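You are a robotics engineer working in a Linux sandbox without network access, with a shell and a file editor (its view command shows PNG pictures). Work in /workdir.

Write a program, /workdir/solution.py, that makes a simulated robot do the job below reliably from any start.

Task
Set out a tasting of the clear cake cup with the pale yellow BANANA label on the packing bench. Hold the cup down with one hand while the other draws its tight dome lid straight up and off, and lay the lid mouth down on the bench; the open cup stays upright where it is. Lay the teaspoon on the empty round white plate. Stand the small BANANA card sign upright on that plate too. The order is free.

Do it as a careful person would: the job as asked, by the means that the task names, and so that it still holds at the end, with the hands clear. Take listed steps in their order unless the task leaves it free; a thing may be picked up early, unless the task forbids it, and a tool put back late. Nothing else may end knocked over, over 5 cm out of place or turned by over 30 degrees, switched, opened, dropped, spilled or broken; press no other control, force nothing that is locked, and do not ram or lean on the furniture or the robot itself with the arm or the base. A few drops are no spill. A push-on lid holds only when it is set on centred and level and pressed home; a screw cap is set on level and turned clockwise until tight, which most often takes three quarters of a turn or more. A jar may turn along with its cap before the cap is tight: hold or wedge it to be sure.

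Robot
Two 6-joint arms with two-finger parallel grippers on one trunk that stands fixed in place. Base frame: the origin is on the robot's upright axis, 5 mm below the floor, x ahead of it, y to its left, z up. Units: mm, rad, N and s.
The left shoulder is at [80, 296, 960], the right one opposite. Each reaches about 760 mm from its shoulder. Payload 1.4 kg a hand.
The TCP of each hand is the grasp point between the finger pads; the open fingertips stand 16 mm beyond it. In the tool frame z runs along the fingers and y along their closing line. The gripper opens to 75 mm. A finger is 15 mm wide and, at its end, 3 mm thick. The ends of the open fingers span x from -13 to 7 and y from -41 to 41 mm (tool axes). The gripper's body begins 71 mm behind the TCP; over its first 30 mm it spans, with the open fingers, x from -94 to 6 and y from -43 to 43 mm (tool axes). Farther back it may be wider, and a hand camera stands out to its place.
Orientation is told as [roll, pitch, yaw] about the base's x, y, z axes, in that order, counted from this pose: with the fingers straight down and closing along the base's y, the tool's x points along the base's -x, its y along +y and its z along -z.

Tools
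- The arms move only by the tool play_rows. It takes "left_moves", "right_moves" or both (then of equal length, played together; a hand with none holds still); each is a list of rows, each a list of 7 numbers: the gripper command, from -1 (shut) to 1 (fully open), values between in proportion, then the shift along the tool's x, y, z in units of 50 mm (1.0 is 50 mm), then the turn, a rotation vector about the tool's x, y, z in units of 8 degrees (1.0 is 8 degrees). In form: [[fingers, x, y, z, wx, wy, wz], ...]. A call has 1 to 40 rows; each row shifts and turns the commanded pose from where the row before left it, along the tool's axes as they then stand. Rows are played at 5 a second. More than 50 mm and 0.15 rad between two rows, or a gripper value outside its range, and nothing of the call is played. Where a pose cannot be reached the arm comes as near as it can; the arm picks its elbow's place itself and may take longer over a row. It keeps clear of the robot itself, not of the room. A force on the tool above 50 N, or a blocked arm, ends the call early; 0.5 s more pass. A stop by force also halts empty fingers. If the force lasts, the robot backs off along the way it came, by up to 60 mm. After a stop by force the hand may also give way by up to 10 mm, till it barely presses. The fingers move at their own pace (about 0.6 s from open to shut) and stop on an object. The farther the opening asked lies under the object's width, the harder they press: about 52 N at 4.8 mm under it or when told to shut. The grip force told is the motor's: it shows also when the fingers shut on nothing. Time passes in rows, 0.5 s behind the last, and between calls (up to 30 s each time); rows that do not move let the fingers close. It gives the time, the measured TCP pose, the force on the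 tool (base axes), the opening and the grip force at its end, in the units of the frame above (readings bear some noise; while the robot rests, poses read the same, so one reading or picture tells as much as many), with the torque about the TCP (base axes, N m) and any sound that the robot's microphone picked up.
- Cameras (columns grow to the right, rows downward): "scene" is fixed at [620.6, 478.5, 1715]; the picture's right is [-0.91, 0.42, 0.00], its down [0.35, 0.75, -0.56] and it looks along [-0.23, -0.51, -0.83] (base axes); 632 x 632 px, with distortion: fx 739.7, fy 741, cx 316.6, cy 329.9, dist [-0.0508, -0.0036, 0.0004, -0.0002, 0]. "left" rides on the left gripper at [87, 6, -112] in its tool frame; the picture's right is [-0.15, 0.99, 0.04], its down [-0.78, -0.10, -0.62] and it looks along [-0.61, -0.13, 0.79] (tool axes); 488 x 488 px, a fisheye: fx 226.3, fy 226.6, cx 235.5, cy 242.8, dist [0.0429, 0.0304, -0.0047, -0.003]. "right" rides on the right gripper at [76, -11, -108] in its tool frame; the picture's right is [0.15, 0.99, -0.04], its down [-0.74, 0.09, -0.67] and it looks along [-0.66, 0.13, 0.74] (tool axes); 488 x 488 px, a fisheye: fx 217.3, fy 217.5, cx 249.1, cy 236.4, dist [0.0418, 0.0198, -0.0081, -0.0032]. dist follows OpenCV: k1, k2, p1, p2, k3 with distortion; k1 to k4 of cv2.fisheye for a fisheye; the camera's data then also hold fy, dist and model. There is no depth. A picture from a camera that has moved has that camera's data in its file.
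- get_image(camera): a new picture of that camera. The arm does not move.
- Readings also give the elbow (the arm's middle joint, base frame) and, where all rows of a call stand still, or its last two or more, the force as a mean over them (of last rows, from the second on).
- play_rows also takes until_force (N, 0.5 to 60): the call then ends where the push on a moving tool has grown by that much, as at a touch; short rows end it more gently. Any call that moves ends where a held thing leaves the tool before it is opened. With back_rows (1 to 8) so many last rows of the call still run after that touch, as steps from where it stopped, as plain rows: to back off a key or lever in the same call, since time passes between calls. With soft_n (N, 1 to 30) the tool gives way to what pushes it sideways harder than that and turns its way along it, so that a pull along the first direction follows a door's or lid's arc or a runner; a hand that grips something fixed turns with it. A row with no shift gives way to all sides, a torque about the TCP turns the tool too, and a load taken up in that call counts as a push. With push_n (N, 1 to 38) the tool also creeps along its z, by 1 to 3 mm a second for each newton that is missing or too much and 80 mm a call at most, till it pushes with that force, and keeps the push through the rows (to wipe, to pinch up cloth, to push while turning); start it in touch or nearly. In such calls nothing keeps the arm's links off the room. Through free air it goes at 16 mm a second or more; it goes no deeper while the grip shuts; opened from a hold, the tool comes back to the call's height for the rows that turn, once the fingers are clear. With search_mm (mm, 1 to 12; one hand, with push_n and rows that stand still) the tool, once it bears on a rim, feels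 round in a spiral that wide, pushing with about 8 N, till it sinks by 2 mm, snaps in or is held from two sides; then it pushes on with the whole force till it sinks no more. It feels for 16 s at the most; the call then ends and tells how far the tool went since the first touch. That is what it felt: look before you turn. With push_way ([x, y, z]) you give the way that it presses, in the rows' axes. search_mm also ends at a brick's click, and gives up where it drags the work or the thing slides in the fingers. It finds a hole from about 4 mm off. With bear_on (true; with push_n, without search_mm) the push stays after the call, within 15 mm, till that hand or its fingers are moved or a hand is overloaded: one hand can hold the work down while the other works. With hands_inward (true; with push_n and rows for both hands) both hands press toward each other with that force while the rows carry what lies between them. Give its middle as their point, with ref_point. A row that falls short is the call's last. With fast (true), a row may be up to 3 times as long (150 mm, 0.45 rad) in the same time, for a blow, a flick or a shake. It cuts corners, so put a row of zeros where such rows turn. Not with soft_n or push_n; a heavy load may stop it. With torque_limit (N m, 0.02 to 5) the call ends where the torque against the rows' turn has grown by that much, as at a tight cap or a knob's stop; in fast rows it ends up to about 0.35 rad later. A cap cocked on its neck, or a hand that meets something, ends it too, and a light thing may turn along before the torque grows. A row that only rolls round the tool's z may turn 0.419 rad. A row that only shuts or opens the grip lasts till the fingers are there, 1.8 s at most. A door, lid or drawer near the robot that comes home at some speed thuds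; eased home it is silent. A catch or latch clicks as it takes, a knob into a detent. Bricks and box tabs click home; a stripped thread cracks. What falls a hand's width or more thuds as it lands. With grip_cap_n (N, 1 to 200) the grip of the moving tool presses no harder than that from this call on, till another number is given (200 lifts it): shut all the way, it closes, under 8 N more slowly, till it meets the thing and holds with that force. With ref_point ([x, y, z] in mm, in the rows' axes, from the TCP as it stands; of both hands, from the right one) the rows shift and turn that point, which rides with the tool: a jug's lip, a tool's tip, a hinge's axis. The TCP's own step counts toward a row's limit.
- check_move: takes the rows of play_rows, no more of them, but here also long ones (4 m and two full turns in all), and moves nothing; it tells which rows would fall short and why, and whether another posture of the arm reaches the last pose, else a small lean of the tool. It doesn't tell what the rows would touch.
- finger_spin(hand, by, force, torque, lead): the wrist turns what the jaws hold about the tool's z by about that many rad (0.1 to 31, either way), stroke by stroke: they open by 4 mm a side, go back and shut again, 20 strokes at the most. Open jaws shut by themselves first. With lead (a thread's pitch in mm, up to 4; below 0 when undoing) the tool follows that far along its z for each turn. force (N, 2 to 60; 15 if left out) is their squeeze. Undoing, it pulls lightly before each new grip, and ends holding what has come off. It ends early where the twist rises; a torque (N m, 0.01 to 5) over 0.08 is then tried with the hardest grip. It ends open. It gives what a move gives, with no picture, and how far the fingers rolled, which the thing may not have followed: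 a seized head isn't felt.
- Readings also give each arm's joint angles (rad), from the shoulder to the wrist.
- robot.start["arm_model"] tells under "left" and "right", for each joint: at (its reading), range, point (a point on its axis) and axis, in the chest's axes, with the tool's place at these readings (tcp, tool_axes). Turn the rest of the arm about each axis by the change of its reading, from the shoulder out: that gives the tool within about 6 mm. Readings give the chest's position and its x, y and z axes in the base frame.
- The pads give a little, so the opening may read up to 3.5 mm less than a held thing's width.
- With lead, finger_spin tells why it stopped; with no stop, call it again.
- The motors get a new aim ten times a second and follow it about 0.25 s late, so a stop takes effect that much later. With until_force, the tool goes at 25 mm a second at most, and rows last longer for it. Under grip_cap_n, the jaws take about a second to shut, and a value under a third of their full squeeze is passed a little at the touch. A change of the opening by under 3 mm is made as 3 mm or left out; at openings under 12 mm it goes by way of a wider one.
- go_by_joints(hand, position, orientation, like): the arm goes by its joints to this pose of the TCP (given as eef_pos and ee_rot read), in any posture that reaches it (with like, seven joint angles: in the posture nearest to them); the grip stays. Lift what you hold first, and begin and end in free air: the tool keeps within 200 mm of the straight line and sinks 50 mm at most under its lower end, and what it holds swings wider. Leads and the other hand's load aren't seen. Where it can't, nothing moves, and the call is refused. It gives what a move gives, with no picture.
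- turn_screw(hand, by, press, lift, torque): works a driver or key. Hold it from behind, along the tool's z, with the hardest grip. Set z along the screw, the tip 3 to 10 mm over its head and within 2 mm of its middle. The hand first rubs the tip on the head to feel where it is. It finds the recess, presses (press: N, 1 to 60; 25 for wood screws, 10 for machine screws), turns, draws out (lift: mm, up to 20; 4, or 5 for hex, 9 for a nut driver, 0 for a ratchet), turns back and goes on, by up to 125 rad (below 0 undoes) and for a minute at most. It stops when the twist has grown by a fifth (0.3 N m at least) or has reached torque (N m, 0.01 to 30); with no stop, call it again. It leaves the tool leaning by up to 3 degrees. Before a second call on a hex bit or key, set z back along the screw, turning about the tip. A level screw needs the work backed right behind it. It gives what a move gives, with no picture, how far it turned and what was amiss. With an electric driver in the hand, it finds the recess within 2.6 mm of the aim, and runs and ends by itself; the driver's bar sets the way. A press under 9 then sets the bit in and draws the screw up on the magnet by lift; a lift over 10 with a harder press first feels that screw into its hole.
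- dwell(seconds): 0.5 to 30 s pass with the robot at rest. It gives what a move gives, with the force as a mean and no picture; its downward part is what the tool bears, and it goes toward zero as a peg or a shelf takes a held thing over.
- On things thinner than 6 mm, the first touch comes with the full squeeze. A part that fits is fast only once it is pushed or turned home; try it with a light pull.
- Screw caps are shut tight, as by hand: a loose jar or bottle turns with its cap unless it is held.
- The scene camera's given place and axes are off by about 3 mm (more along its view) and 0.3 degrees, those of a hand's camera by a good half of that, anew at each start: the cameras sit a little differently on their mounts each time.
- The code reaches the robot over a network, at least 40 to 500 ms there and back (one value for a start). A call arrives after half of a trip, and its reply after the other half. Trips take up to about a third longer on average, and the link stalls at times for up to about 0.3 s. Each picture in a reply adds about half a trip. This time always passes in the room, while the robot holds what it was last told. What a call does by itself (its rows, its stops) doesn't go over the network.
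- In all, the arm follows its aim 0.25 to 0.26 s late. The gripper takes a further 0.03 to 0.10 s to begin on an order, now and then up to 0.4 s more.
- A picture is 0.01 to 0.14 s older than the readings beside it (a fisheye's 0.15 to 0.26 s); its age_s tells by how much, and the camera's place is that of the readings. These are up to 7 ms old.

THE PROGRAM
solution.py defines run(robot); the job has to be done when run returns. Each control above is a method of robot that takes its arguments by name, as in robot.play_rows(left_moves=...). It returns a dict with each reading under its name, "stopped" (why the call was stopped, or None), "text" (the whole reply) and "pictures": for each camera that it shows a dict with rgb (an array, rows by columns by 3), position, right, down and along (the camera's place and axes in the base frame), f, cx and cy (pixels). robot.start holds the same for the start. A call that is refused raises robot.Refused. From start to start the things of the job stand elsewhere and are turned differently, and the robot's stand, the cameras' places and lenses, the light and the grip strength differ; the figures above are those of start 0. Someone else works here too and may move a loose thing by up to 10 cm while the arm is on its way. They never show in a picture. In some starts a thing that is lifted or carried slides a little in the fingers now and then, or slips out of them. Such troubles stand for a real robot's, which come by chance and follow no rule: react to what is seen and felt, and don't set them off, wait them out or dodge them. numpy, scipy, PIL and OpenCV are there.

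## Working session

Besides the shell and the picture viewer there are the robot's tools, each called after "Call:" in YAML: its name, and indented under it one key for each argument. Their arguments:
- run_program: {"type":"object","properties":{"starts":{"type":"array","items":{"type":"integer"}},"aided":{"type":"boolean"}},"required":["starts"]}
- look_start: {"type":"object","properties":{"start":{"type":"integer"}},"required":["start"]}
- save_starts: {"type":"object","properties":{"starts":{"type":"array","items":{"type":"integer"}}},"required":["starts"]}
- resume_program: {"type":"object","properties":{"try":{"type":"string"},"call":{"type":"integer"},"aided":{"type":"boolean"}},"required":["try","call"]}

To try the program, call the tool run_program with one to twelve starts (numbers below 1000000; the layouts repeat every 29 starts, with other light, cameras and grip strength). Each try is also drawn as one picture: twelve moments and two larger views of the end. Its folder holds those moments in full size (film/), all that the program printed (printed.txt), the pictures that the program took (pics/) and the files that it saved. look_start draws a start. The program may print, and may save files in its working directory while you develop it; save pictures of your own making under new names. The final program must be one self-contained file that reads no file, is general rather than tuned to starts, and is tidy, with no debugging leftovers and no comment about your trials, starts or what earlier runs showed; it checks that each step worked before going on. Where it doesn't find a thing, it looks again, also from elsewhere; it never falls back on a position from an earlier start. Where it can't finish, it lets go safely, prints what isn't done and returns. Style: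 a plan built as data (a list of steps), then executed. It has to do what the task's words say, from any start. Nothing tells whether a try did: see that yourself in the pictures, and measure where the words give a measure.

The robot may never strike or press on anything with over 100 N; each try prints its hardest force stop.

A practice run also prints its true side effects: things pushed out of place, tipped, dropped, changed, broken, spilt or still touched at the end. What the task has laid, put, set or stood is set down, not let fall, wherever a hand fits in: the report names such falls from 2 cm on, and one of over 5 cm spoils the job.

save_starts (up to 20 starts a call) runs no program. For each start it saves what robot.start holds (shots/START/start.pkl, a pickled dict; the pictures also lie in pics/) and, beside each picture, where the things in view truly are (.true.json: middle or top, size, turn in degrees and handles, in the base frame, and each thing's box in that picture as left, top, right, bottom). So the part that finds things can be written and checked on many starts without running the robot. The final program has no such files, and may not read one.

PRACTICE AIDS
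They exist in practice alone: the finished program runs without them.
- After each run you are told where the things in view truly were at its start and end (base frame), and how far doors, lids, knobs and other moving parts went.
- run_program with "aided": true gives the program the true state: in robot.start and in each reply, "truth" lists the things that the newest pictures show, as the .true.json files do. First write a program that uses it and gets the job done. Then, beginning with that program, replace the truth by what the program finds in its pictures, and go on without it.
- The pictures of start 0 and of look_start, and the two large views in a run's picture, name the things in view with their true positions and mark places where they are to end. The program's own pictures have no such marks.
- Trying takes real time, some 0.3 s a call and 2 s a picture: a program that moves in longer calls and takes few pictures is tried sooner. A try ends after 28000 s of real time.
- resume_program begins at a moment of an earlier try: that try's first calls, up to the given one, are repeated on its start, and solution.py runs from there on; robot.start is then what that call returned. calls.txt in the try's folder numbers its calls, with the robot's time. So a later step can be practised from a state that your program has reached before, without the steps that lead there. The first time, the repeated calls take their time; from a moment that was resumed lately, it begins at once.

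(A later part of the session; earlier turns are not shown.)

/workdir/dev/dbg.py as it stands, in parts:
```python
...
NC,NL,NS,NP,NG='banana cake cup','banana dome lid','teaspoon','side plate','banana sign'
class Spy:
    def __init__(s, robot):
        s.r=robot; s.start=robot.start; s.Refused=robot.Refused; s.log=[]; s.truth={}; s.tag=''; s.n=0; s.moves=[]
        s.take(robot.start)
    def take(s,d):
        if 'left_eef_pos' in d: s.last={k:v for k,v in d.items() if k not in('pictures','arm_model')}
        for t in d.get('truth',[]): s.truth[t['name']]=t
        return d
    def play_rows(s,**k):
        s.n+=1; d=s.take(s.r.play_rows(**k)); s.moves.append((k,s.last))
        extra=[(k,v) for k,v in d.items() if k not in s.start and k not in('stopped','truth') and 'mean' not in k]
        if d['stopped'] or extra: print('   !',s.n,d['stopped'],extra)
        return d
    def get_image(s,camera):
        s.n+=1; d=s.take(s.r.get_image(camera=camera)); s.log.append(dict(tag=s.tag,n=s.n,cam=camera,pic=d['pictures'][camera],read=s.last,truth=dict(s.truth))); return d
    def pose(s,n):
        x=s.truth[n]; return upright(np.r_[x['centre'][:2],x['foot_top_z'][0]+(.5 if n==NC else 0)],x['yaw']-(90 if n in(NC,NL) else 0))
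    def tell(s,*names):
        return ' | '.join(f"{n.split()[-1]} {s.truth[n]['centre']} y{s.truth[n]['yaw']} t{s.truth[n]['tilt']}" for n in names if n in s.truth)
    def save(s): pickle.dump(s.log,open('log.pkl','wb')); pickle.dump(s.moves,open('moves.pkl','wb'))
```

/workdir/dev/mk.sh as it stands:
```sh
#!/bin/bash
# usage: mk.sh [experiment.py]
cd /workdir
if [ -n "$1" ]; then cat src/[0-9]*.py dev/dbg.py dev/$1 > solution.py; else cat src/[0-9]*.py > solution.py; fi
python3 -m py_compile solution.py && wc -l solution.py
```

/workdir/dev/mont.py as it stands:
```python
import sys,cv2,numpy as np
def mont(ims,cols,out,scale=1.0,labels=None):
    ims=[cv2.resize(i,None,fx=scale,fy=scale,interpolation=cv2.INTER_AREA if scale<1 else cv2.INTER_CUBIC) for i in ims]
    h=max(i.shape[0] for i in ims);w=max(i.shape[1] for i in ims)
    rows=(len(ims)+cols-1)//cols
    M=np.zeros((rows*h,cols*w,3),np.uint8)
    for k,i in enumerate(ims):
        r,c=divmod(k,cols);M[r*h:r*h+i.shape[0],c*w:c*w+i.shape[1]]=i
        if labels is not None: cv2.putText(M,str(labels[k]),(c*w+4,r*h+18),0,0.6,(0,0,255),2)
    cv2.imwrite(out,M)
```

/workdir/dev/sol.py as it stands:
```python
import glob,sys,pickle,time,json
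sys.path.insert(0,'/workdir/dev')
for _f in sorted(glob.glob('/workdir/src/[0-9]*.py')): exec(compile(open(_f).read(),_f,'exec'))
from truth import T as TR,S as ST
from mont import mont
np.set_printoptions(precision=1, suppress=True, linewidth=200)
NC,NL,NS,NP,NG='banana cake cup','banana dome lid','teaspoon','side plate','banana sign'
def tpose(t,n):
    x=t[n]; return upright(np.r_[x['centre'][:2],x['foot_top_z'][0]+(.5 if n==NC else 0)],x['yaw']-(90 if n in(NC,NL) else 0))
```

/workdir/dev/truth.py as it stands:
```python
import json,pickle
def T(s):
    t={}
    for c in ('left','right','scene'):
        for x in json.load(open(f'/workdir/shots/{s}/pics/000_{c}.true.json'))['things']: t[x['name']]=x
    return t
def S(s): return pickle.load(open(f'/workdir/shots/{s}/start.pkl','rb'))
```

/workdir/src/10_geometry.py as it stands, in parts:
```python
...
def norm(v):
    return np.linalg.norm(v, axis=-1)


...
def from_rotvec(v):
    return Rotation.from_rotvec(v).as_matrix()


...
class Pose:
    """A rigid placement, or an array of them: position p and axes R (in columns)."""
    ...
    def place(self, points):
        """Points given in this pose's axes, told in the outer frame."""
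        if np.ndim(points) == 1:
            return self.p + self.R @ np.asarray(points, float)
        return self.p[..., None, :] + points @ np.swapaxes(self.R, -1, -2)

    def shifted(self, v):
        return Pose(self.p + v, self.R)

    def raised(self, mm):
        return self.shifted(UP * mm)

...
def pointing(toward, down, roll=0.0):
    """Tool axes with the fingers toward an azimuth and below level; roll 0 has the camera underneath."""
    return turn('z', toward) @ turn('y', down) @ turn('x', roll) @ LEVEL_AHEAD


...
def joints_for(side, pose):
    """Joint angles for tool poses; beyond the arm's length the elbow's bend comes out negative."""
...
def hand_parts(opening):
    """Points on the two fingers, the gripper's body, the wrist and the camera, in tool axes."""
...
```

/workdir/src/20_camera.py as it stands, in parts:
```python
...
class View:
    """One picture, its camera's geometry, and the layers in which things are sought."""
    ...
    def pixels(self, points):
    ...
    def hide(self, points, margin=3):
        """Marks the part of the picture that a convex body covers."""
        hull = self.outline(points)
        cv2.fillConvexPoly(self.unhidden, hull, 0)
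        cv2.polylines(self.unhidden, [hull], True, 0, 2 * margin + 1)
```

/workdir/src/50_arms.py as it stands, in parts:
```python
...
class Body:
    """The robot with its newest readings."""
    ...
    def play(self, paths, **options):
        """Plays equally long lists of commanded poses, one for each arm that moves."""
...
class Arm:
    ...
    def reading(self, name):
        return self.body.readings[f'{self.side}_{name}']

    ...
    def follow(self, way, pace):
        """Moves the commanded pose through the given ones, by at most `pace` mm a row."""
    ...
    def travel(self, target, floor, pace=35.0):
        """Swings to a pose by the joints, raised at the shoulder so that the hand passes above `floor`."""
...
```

```bash
cd /workdir && python3 - <<'E'
p='/workdir/dev/dbg.py'
s=open(p).read()
s=s.replace("and 'mean' not in k]","and 'mean' not in k and 'joints allow' not in k]").replace("print('   !'","say('   !'")
s=s.replace("class Spy:","def say(*a):\n    with open('dbg.txt','a') as f: print(*a,file=f)\nclass Spy:")
open(p,'w').write(s)
E
cat > dev/b1.py <<'E'
exec(open('/workdir/dev/sol.py').read())
def rp(d,h): return Pose(d[h+'_eef_pos'],Rotation.from_euler('xyz',d[h+'_ee_rot']).as_matrix()@np.diag([-1,1,-1]))
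def seq(run,s):
    M=pickle.load(open(f'/workdir/runs/{run}_start{s}/moves.pkl','rb')); st=ST(s)
    cmd={h:rp(st,h) for h in('left','right')}; out=[]
    for k,d in M:
        for h in cmd:
            if h+'_moves' in k:
                for r in k[h+'_moves']: cmd[h]=cmd[h]@Pose(np.array(r[1:4])*50,from_rotvec(np.radians(np.array(r[4:])*8)))
                out.append((h,len(k[h+'_moves']),joints_for(h,cmd[h]),joints_for(h,rp(d,h))))
    return out
if __name__=='__main__':
  np.set_printoptions(precision=2)
  for s in (2,4,6):
    print(s); prev={}
    for h,n,c,m in seq('010',s):
        if h in prev: print(h[0],'%2d'%n,'lag',c-m,*(('dcmd',c-prev[h][0],'dmeas',m-prev[h][1]) if n<3 else ()))
        prev[h]=c,m
E
python3 dev/b1.py
```

```text
2
l  6 lag [ 0.34 -0.74 -0.45 -0.29 -0.72  0.48]
r  6 lag [-0.2  -0.59 -0.02 -0.1   0.43 -0.22]
l 12 lag [-0.02  2.31 -3.31  1.33  0.43 -0.09]
l  1 lag [-0.13  2.86 -4.59  2.32  0.31 -0.14] dcmd [-0.02  2.75 -4.23  1.8   0.43 -0.09] dmeas [ 0.08  2.2  -2.94  0.81  0.55 -0.04]
l  1 lag [-0.13  2.91 -4.63  2.52  0.22 -0.2 ] dcmd [-0.09  0.13 -0.38  0.46 -0.1  -0.04] dmeas [-0.09  0.08 -0.35  0.26 -0.01  0.03]
l  1 lag [-0.15  1.71 -2.68  1.24  0.19 -0.2 ] dcmd [-0.02  0.02 -0.02  0.21 -0.09 -0.06] dmeas [ 0.01  1.23 -1.97  1.49 -0.05 -0.05]
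l  1 lag [-0.19  0.77 -1.18  0.3   0.15 -0.24] dcmd [-0.02 -1.12  1.88 -1.15 -0.04 -0.02] dmeas [ 0.02 -0.18  0.39 -0.21 -0.01  0.02]
l  1 lag [-0.24  0.39 -2.21  0.74  0.11 -0.3 ] dcmd [-0.03 -0.87  1.36 -0.87 -0.04 -0.03] dmeas [ 0.01 -0.49  2.38 -1.31  0.    0.04]
l 11 lag [-0.01  0.89  0.18 -0.47 -0.31  0.41]
l 14 lag [ 0.9  -0.75  0.69  0.38 -0.9   0.75]
r  8 lag [ 0.29  0.81 -0.12 -0.08 -0.32  0.07]
r  1 lag [ 0.47  0.9  -0.48 -0.12 -0.59  0.12] dcmd [ 0.29  0.86 -0.2  -0.04 -0.31  0.08] dmeas [ 0.11  0.77  0.17 -0.01 -0.04  0.03]
r  1 lag [ 0.41  1.   -0.74  0.25 -0.53  0.19] dcmd [ 0.15  0.04 -0.23 -0.06 -0.22  0.03] dmeas [ 0.21 -0.05  0.03 -0.43 -0.28 -0.04]
r 11 lag [-0.21  1.17 -0.44 -0.03 -0.27 -0.07]
r 11 lag [ 0.12 -0.44 -0.26  0.87  0.45  0.2 ]
4
l  6 lag [ 0.11 -0.43 -0.58 -0.24 -0.25  0.  ]
r  6 lag [-0.14 -0.5  -0.47 -0.2   0.43 -0.15]
l 11 lag [-0.17  1.01 -0.92  0.44 -0.35 -0.01]
l  1 lag [-0.32  1.23 -1.66  0.9  -0.43  0.02] dcmd [-0.17  1.05 -0.99  0.48 -0.36 -0.  ] dmeas [-0.02  0.83 -0.26  0.02 -0.28 -0.03]
l  1 lag [-0.24  0.89 -1.03  0.71 -0.47  0.  ] dcmd [-0.12  0.16 -0.56  0.35 -0.06  0.02] dmeas [-0.2   0.5  -1.18  0.54 -0.01  0.03]
l  1 lag [-0.2   0.8  -0.93  0.87 -0.58  0.04] dcmd [ 0.04 -0.27  0.44 -0.11 -0.05 -0.01] dmeas [-0.   -0.18  0.33 -0.27  0.06 -0.04]
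l  1 lag [-0.21  0.23  0.14 -0.17 -0.25  0.03] dcmd [ 0.04 -0.11  0.16  0.11 -0.1   0.02] dmeas [ 0.05  0.47 -0.9   1.15 -0.43  0.03]
l  1 lag [-0.2  -0.25  0.49 -0.49  0.04 -0.07] dcmd [ 0.   -0.48  0.87 -0.8   0.25  0.  ] dmeas [-0.   -0.    0.51 -0.48 -0.04  0.11]
l  9 lag [-0.21  0.92 -0.62  0.23  0.03 -0.37]
l 14 lag [ 0.47 -0.19 -0.01  0.8  -0.54  0.32]
r  9 lag [ 0.2   0.9  -1.23  0.79 -0.37  0.27]
r  1 lag [ 0.24  1.69 -2.4   1.38 -0.32  0.1 ] dcmd [ 0.2   0.95 -1.33  0.84 -0.37  0.27] dmeas [ 0.16  0.16 -0.17  0.24 -0.42  0.44]
r  1 lag [ 0.23 -0.26  1.48 -0.6  -0.28  0.04] dcmd [ 0.03  0.65 -0.97  0.5   0.04 -0.14] dmeas [ 0.04  2.6  -4.85  2.48  0.01 -0.08]
r  1 lag [ 0.2  -0.58 -0.52  0.05 -0.16 -0.08] dcmd [ 0.   -1.41  2.87 -1.47  0.03 -0.07] dmeas [ 0.04 -1.09  4.88 -2.12 -0.09  0.05]
r  1 lag [ 0.11  0.02 -0.96  0.61 -0.04  0.  ] dcmd [-0.03 -0.54 -1.    0.2   0.1  -0.11] dmeas [ 0.07 -1.15 -0.56 -0.37 -0.02 -0.19]
r  1 lag [ 0.08  0.53 -1.05  0.63  0.04  0.08] dcmd [-0.08  0.31 -0.43  0.45  0.12  0.04] dmeas [-0.05 -0.2  -0.34  0.43  0.03 -0.04]
r  9 lag [ 0.27  0.37  0.43 -0.42 -0.2   0.18]
r 12 lag [-0.2  -0.62  0.64  0.12  0.54 -0.35]
6
l  6 lag [ 0.1  -0.45 -0.04 -0.5  -0.13  0.26]
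r  6 lag [-0.26 -0.34  0.09 -0.23  0.23 -0.34]
l 12 lag [-0.12  1.01 -0.75  0.02  0.18 -0.13]
l  1 lag [-0.3   1.65 -1.71  0.61  0.34 -0.21] dcmd [-0.12  1.06 -0.86  0.07  0.18 -0.13] dmeas [ 0.07  0.41  0.1  -0.51  0.02 -0.04]
l  1 lag [-0.15  0.68 -0.51  0.04  0.17 -0.17] dcmd [-0.15  0.51 -0.76  0.47  0.13 -0.07] dmeas [-0.29  1.48 -1.96  1.03  0.3  -0.1 ]
l  1 lag [-0.14  0.03 -0.21  0.17  0.08 -0.22] dcmd [ 0.09 -0.74  0.94 -0.43 -0.11  0.02] dmeas [ 0.07 -0.09  0.64 -0.55 -0.02  0.06]
l  1 lag [-0.05 -0.53  0.01 -0.01 -0.05 -0.2 ] dcmd [ 0.03 -0.64  0.38  0.04 -0.09 -0.03] dmeas [-0.06 -0.08  0.15  0.21  0.04 -0.05]
l  1 lag [-0.1  -0.51 -0.59  0.46 -0.02 -0.27] dcmd [ 0.08 -0.56  0.22 -0.11 -0.12  0.  ] dmeas [ 0.14 -0.58  0.82 -0.58 -0.16  0.07]
l 11 lag [-0.08  0.93 -1.05  0.82  0.05 -0.13]
l 18 lag [ 0.06 -0.91  0.8   0.4  -0.32  0.27]
r 13 lag [ 0.17  1.09 -0.71  0.62 -0.37  0.21]
r  1 lag [ 0.28  0.48 -0.19  0.1  -0.65  0.36] dcmd [ 0.17  1.14 -0.8   0.68 -0.36  0.22] dmeas [ 0.06  1.75 -1.32  1.2  -0.07  0.08]
r  1 lag [ 0.21  0.01  0.48 -0.45 -0.41  0.16] dcmd [ 0.09 -0.53  0.5  -0.46 -0.24  0.11] dmeas [ 0.16 -0.06 -0.18  0.09 -0.48  0.31]
r  1 lag [ 0.14 -0.52  0.48 -0.47 -0.18  0.1 ] dcmd [-0.04 -0.48  0.63 -0.53  0.14 -0.14] dmeas [ 0.04  0.05  0.63 -0.51 -0.09 -0.08]
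r  1 lag [ 0.1  -0.84  0.12 -0.14 -0.06  0.06] dcmd [-0.07 -0.51  0.11 -0.11  0.22 -0.08] dmeas [-0.03 -0.19  0.47 -0.45  0.1  -0.04]
r  1 lag [ 0.08 -1.24  0.24 -0.53  0.18 -0.06] dcmd [-0.04 -0.34 -0.3   0.26  0.14 -0.05] dmeas [-0.02  0.06 -0.42  0.65 -0.11  0.07]
r 14 lag [ 0.18  0.28  0.27 -0.14  0.06 -0.2 ]
r  9 lag [ 0.19  0.02  0.56 -0.9   0.28 -0.09]
```

```bash
cd /workdir && cat > dev/f0.py <<'E'
def lookout(side):
    s=1 if side=='left' else -1
    return Pose((380,330*s,1130),pointing(-20*s,57))
def begin(robot):
    spy=Spy(robot); b=Body(spy)
    for a in b.arms:
        if a.pose.p[2]<1000: a.follow([a.command.raised(1010-a.pose.p[2])],35)
    for a in b.arms: a.travel(lookout(a.side),1020)
    return spy,b
E
cat dev/f0.py >> dev/dbg.py
cat > dev/f2.py <<'E'
def run(robot):
    np.set_printoptions(precision=2)
    spy,b=begin(robot)
    bench=spy.truth[NP]['foot_top_z'][0]
    arm=b.left
    Q=spy.pose(NS).raised(16)@Pose(R=pointing(0,70))@Pose((0,0,-45))
    def st(t): say(t,'cmd',arm.command.p-Q.p,'err',arm.pose.p-Q.p,np.degrees(arm.reading('joint angles'))[[0,1,3,4,5,6]],round(b.readings['time'],1))
    arm.travel(Q,bench+110); st('trav')
    for i in range(4): b.play({arm:[arm.command]}); st('hold')
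    for v in ((0,0,-1.5),(0,0,1.5),(1.5,0,0),(-1.5,0,0)):
        for i in range(8): b.play({arm:[arm.command.shifted(v)]}); st('step')
    spy.save()
E
dev/mk.sh f2.py
```

```text
401 solution.py
```

Call:
run_program:
  starts: [2]
  aided: true

```text
start 2: the program ran to its end; ended at 47 s after 41 calls; force stops 0; side effects: none; picture: runs/011_start2/film.png
truly, at the start (base frame, mm): banana cake cup middle [551.0, 234.0, 919.0], turned -87.0 degrees; teaspoon middle [553.0, 118.0, 898.0], turned 5.0 degrees; side plate middle [495.0, -54.0, 901.0], turned 11.0 degrees; banana sign middle [556.0, -291.0, 916.0], turned 32.0 degrees; small banana cake middle [551.0, 234.0, 925.0], turned -59.0 degrees; banana dome lid middle [551.0, 234.0, 966.0], turned -87.0 degrees; right bench cupboard door middle [405.0, -398.0, 501.0], turned to 0.0 degrees (shut 0.0, open 108.0); spare silk sunflower middle [725.0, -303.0, 942.0], turned 89.0 degrees; bud pot middle [722.0, -303.0, 917.0], turned 90.0 degrees; left bench cupboard door middle [410.0, 169.0, 501.0], turned to 0.0 degrees (shut 0.0, open 108.0); cream jug middle [683.0, -131.0, 941.0], turned 129.0 degrees; glass of glaze middle [661.0, 70.0, 934.0], turned 116.0 degrees
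truly, at the end (base frame, mm): banana cake cup middle [551.0, 234.0, 919.0], turned -87.0 degrees; teaspoon middle [553.0, 118.0, 898.0], turned 5.0 degrees; side plate middle [495.0, -54.0, 901.0], turned 11.0 degrees; banana sign middle [556.0, -291.0, 916.0], turned 32.0 degrees; small banana cake middle [551.0, 234.0, 925.0], turned -59.0 degrees; banana dome lid middle [551.0, 234.0, 966.0], turned -87.0 degrees; glass of glaze middle [661.0, 70.0, 934.0], turned 116.0 degrees; microwave timer dial middle [780.0, 58.0, 988.0], turned to 0.0 degrees (shut 0.0, open 300.0); microwave power dial middle [780.0, 58.0, 1086.0], turned to 180.0 degrees (shut 0.0, open 180.0); cream jug middle [683.0, -131.0, 941.0], turned 129.0 degrees; microwave door middle [810.0, 287.0, 1032.0], turned to 0.0 degrees (shut 0.0, open 100.0); spare silk sunflower middle [725.0, -303.0, 942.0], turned 89.0 degrees; bud pot middle [722.0, -303.0, 917.0], turned 90.0 degrees; carrot dome lid middle [721.0, -478.0, 966.0], turned -66.0 degrees; small carrot cake middle [721.0, -478.0, 925.0], turned -139.0 degrees; carrot cake cup middle [721.0, -478.0, 919.0], turned -66.0 degrees
truly, parts that move: right bench cupboard door turns from 0 (shut) to 108 (open) degrees: 0 at the start, 0 to 0 on the way, 0 at the end; left bench cupboard door turns from 0 (shut) to 108 (open) degrees: 0 at the start, 0 to 0 on the way, 0 at the end; microwave door turns from 0 (shut) to 100 (open) degrees: 0 at the start, 0 to 0 on the way, 0 at the end; microwave timer dial turns from 0 (shut) to 300 (open) degrees: 0 at the start, 0 to 0 on the way, 0 at the end; microwave power dial turns from 0 (shut) to 180 (open) degrees: 180 at the start, 180 to 180 on the way, 180 at the end
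```

```bash
cd /workdir && cat runs/011*/dbg.txt
```

```text
trav cmd [0. 0. 0.] err [-3.27  0.54  6.71] [21.77 51.8  34.89 74.6  98.72 25.38] 10.5
hold cmd [0. 0. 0.] err [-3.27  0.94  5.81] [21.77 51.91 34.78 74.6  98.78 25.38] 11.5
hold cmd [0. 0. 0.] err [-3.27  0.94  5.81] [21.77 51.91 34.78 74.6  98.78 25.38] 12.5
hold cmd [0. 0. 0.] err [-3.27  0.94  5.81] [21.77 51.91 34.78 74.6  98.78 25.38] 13.5
hold cmd [0. 0. 0.] err [-3.27  0.94  5.81] [21.77 51.91 34.78 74.6  98.78 25.38] 14.4
step cmd [ 0.   0.  -1.5] err [-3.27  1.34  2.51] [21.72 52.02 35.58 74.2  98.78 25.38] 15.4
step cmd [ 0.  0. -3.] err [-2.07  0.64  1.61] [21.77 52.31 35.18 74.08 98.78 25.38] 16.4
step cmd [ 0.   0.  -4.5] err [-1.67  0.44  1.41] [21.77 52.31 35.18 74.03 98.78 25.38] 17.4
step cmd [ 0.  0. -6.] err [-0.87  0.44  0.81] [21.72 52.31 35.29 73.8  98.78 25.38] 18.4
step cmd [ 0.   0.  -7.5] err [-1.07  0.34 -2.59] [21.77 52.43 35.98 73.28 98.78 25.38] 19.4
step cmd [ 0.  0. -9.] err [-1.47  0.04 -6.39] [21.77 52.43 36.78 72.82 98.78 25.38] 20.4
step cmd [  0.    0.  -10.5] err [-0.97  0.44 -7.19] [21.72 52.43 37.01 72.48 98.78 25.38] 21.3
step cmd [  0.   0. -12.] err [ -1.87   0.94 -13.69] [21.72 52.43 38.5  71.68 98.78 25.38] 22.3
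step cmd [  0.    0.  -10.5] err [ -0.97   0.14 -10.29] [21.72 52.43 37.7  72.02 98.78 25.38] 23.3
step cmd [ 0.  0. -9.] err [ 0.23 -0.06 -3.89] [21.72 52.48 36.1  72.82 98.78 25.38] 24.3
step cmd [ 0.   0.  -7.5] err [ 0.93  0.74 -2.59] [21.6  52.71 35.41 73.28 98.72 25.32] 25.4
step cmd [ 0.  0. -6.] err [ 1.33 -0.36 -0.69] [21.72 53.11 34.32 73.91 98.78 25.38] 26.4
step cmd [ 0.   0.  -4.5] err [ 1.13 -0.06 -0.79] [21.72 53.11 34.32 74.03 98.78 25.38] 27.4
step cmd [ 0.  0. -3.] err [ 1.13 -0.16  0.31] [21.72 53.4  33.52 74.48 98.78 25.38] 28.4
step cmd [ 0.   0.  -1.5] err [0.33 0.04 1.91] [21.72 53.4  33.   75.   98.78 25.38] 29.4
step cmd [0. 0. 0.] err [ 1.03 -0.36  4.81] [21.77 53.97 31.23 76.09 98.78 25.38] 30.4
step cmd [1.5 0.  0. ] err [ 1.43 -0.36  4.51] [21.72 54.6  30.19 76.6  98.78 25.38] 31.4
step cmd [3. 0. 0.] err [ 3.13 -0.66  3.91] [21.72 55.58 28.48 77.18 98.78 25.38] 32.3
step cmd [4.5 0.  0. ] err [ 4.13 -0.66  4.31] [21.6  56.09 27.27 77.81 98.78 25.32] 33.3
step cmd [6. 0. 0.] err [ 5.83 -0.26  3.81] [21.49 57.3  25.1  78.78 98.72 25.21] 34.5
step cmd [7.5 0.  0. ] err [ 8.03 -0.66  4.71] [21.49 59.82 20.23 81.07 98.72 25.21] 35.5
step cmd [9. 0. 0.] err [ 8.03 -0.66  4.71] [21.49 59.82 20.11 81.19 98.72 25.21] 36.5
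step cmd [10.5  0.   0. ] err [ 8.73 -0.76  3.41] [21.49 60.79 18.28 81.99 98.72 25.21] 37.6
   ! 33 None [('left hand out of reach, approached as far as the arm can', "row 1 (row 1: the arm can't take that pose from this posture; short by 4.0 mm and 0.0 rad)")]
step cmd [ 8.73 -0.76  3.51] err [ 8.73 -0.76  3.51] [21.49 60.79 18.28 81.99 98.72 25.21] 38.6
step cmd [ 7.23 -0.76  3.51] err [ 6.13  0.24 -6.69] [21.49 60.22 21.77 80.62 98.72 25.21] 39.5
step cmd [ 5.73 -0.76  3.51] err [ 3.13  1.54 -8.49] [21.49 58.61 25.32 79.41 98.72 25.21] 40.5
step cmd [ 4.23 -0.76  3.51] err [ 2.83  1.44 -9.29] [21.49 57.98 26.7  78.61 98.72 25.21] 41.8
step cmd [ 2.73 -0.76  3.51] err [ 1.33  0.84 -8.59] [21.6  56.78 28.82 77.58 98.78 25.21] 42.8
step cmd [ 1.23 -0.76  3.51] err [ 0.63  2.04 -7.79] [21.49 56.09 30.02 77.01 98.72 25.21] 43.8
step cmd [-0.27 -0.76  3.51] err [-1.67  1.54 -8.39] [21.72 54.72 32.72 75.69 98.78 25.21] 44.8
step cmd [-1.77 -0.76  3.51] err [-2.87  2.34 -7.99] [21.72 54.09 33.8  75.29 98.72 25.21] 45.8
step cmd [-3.27 -0.76  3.51] err [-4.37  2.04 -7.29] [21.72 53.23 35.41 74.6  98.72 25.32] 46.8
```

```bash
cd /workdir && python3 - <<'E'
__name__='x'
exec(open('/workdir/dev/b1.py').read())
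np.set_printoptions(precision=2)
M=pickle.load(open(f'/workdir/runs/011_start2/moves.pkl','rb'))
for (h,n,c,m),(k,d) in list(zip(seq('011',2),M))[8:34:2]:
    print(c[1:4],m[1:4],np.degrees(d[h+'_joint angles'])[[1,3,4]])
print(np.degrees(ST(2)['arm_model']['left']['range']).T)
ims=[];lab=[]
for s in range(12):
    for e in pickle.load(open(f'/workdir/runs/010_start{s}/log.pkl','rb')):
        if e['tag'] in(NS,NG) and s in (0,1,2,4,5,6): ims.append(e['pic']['rgb'][...,::-1].copy()); lab.append(s)
mont(ims,4,'/workdir/dev/z.png',1,lab)
E
```

```text
[54.5  17.59 76.15] [51.8  21.36 74.45] [51.91 34.78 74.6 ]
[53.89 19.45 74.9 ] [52.43 21.14 74.29] [52.31 35.18 74.08]
[53.37 21.14 73.73] [52.35 21.52 73.75] [52.31 35.29 73.8 ]
[52.92 22.68 72.64] [52.43 22.98 72.78] [52.43 36.78 72.82]
[52.53 24.11 71.6 ] [52.52 24.44 71.85] [52.43 38.5  71.68]
[52.92 22.68 72.64] [52.28 22.77 72.56] [52.48 36.1  72.82]
[53.37 21.14 73.73] [53.06 20.57 73.83] [53.11 34.32 73.91]
[53.89 19.45 74.9 ] [53.5  19.5  74.62] [53.4  33.52 74.48]
[54.5  17.59 76.15] [54.14 17.23 76.15] [53.97 31.23 76.09]
[56.61 13.55 78.06] [55.6  14.64 77.32] [55.58 28.48 77.18]
[59.66  7.59 80.95] [57.07 11.88 78.46] [57.3  25.1  78.78]
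[63.51 -1.34 84.68] [59.66  6.58 81.04] [59.82 20.11 81.19]
[63.64 -3.82 84.52] [61.56  3.04 82.83] [60.79 18.28 81.99]
[[-148.  -88.    0.    2.  -88.    2. -118.]
 [ 173.  118.    0.  175.   88.  178.  118.]]
```

View /workdir/dev/z.png

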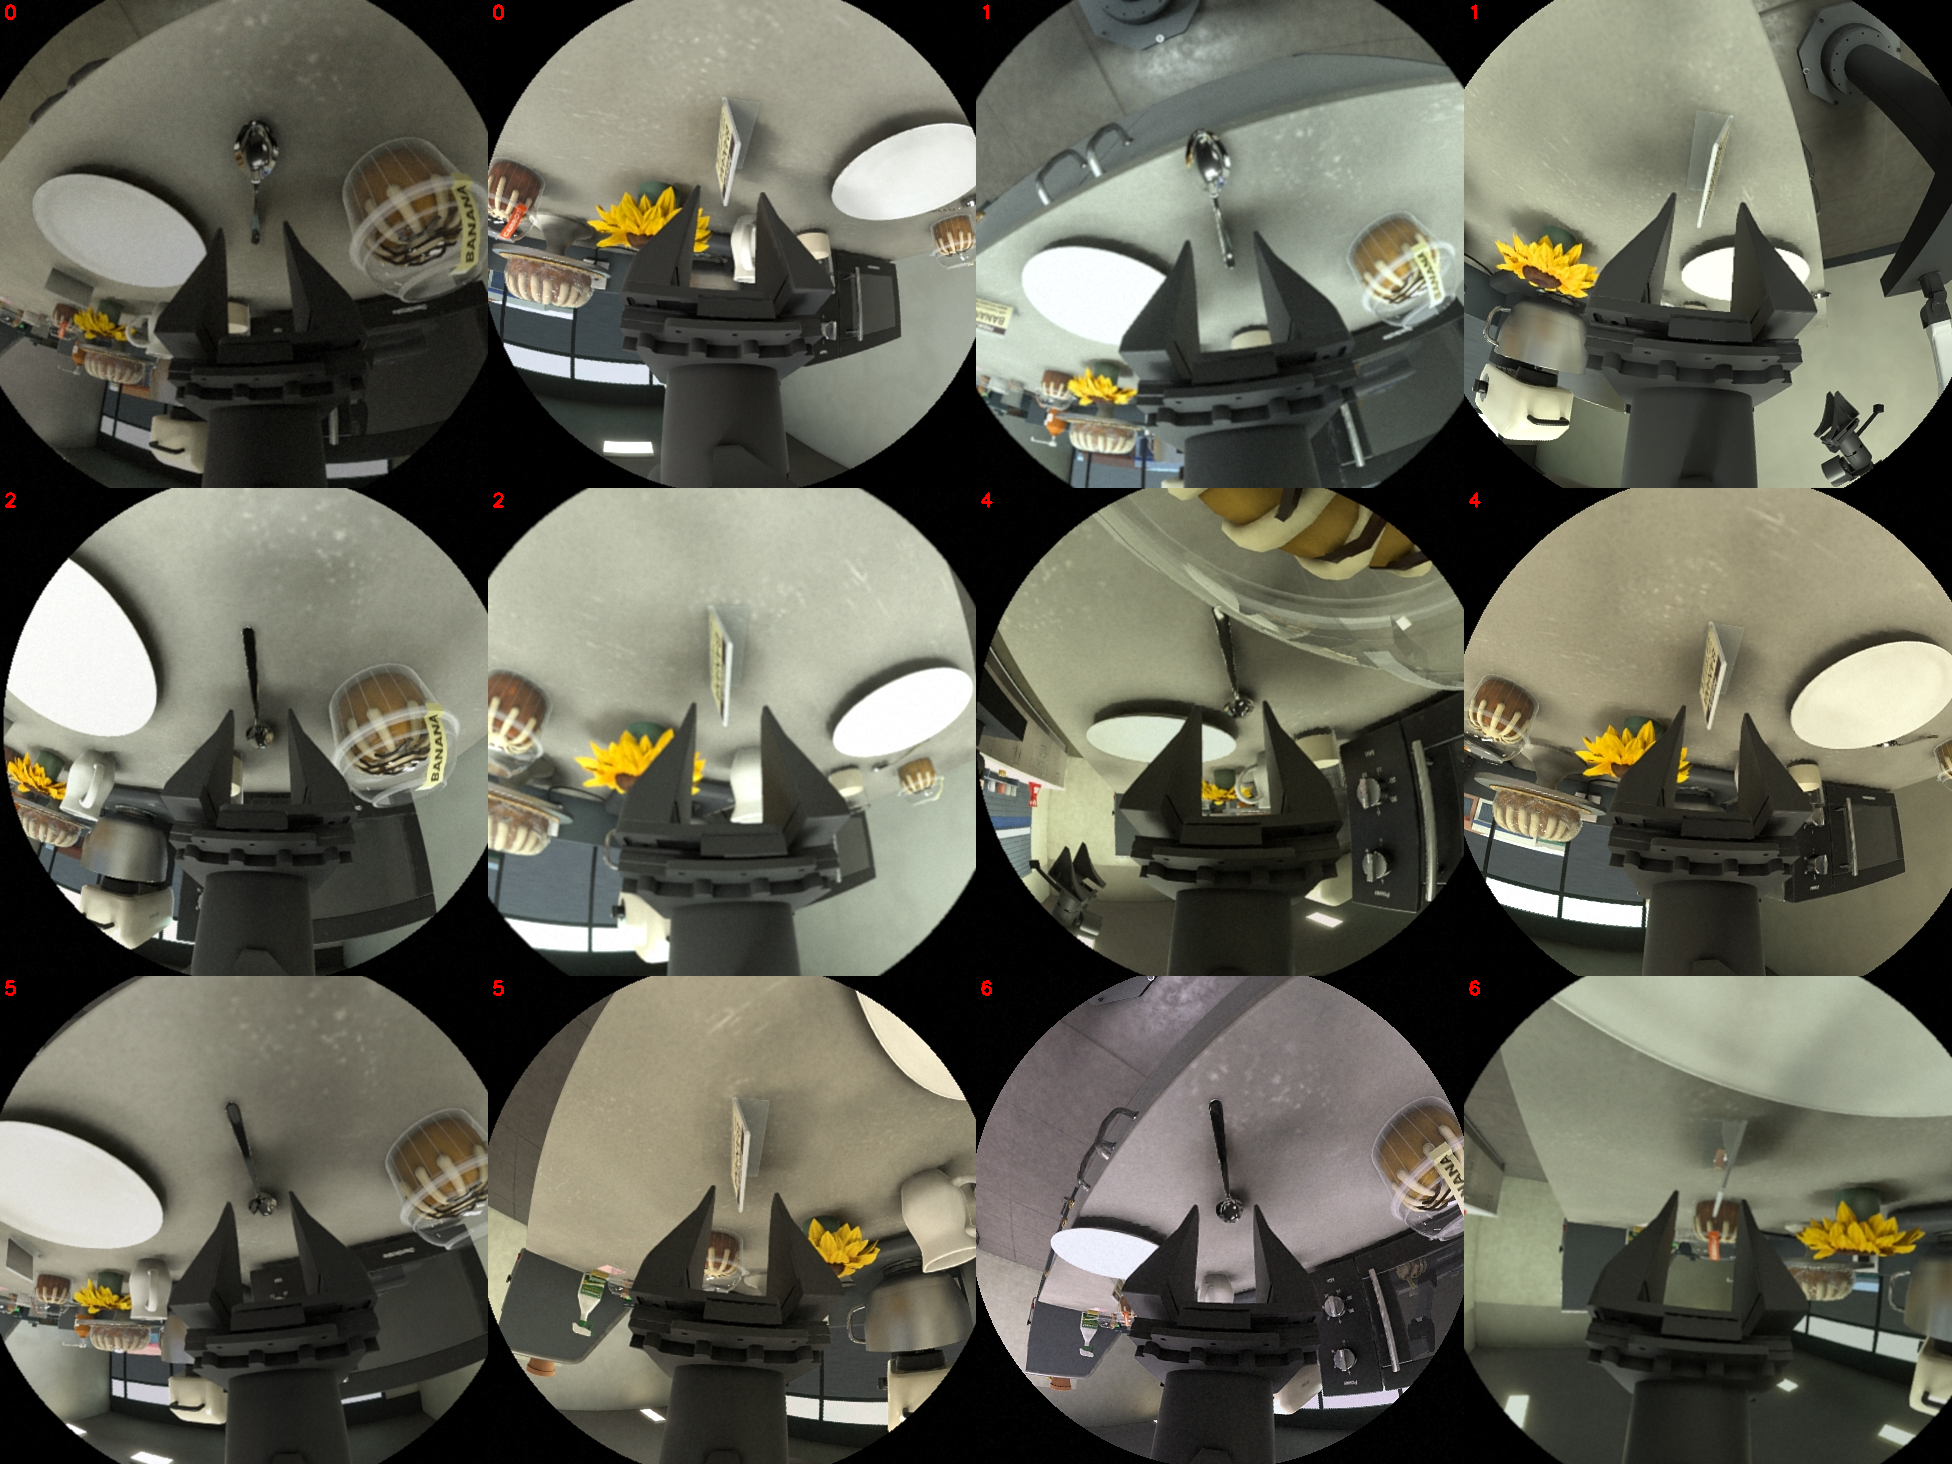

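```bash
cd /workdir && cat >> dev/sol.py <<'E'
def LOG(run,s): return pickle.load(open(glob.glob(f'/workdir/runs/{run}_start{s}')[0]+'/log.pkl','rb'))
def rp(d,h): return Pose(d[h+'_eef_pos'],Rotation.from_euler('xyz',d[h+'_ee_rot']).as_matrix()@np.diag([-1,1,-1]))
def V(e):
    v=View(e['pic'])
    if e['cam']!='scene':
        for part in hand_parts(e['read'][e['cam']+'_width'])[:3]: v.hide(rp(e['read'],e['cam']).place(part))
    return v
def crop(v,p,mm,size=400,pts=None):
    c=v.pixels(p); r=max(8,int(mm*v.focal[0]/norm(p-v.camera.p))); S=size/(2*r)
    M=np.array([[S,0,size/2-S*c[0]],[0,S,size/2-S*c[1]]])
    im=cv2.warpAffine(v.rgb[...,::-1].copy(),M,(size,size),flags=cv2.INTER_CUBIC)
    if pts is not None:
        for u in (v.pixels(pts)-c)*S+size/2: cv2.circle(im,(int(round(u[0])),int(round(u[1]))),1,(0,0,255),-1)
    return im
E
python3 - <<'E'
exec(open('/workdir/dev/sol.py').read())
ims=[]
for s,tag,cam,n in ((0,NG,'right',NG),(5,NG,'right',NG),(1,NG,'right',NG),(9,'survey','right',NG),(3,'survey','right',NG),(8,'survey','scene',NG),(7,'survey','scene',NG),(11,'survey','scene',NG),(4,'survey','scene',NS),(0,'survey','scene',NS),(10,'survey','left',NS),(8,'survey','left',NS)):
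    e=[e for e in LOG('010',s) if e['tag']==tag and e['cam']==cam][0]
    ims.append(crop(V(e),np.array(e['truth'][n]['centre']),85,400)); print(s,e['truth'][n]['size'],e['truth'][n]['foot_top_z'],e['truth'][n].get('handles'))
mont(ims,4,'/workdir/dev/z.png')
E
```

```text
0 [88.0, 29.0, 49.0] [905.0, 954.0] None
5 [91.0, 30.0, 51.0] [901.0, 952.0] None
1 [86.0, 28.0, 48.0] [905.0, 953.0] None
9 [89.0, 29.0, 50.0] [899.0, 949.0] None
3 [86.0, 28.0, 48.0] [909.0, 957.0] None
8 [90.0, 29.0, 50.0] [908.0, 958.0] None
7 [91.0, 30.0, 51.0] [910.0, 960.0] None
11 [87.0, 28.0, 49.0] [902.0, 950.0] None
4 [140.0, 29.0, 14.0] [910.0, 924.0] [[558.0, 129.0, 917.0]]
0 [140.0, 29.0, 14.0] [905.0, 919.0] [[520.0, 101.0, 911.0]]
10 [140.0, 29.0, 14.0] [901.0, 915.0] [[440.0, 59.0, 908.0]]
8 [140.0, 29.0, 14.0] [908.0, 922.0] [[399.0, 118.0, 914.0]]
```

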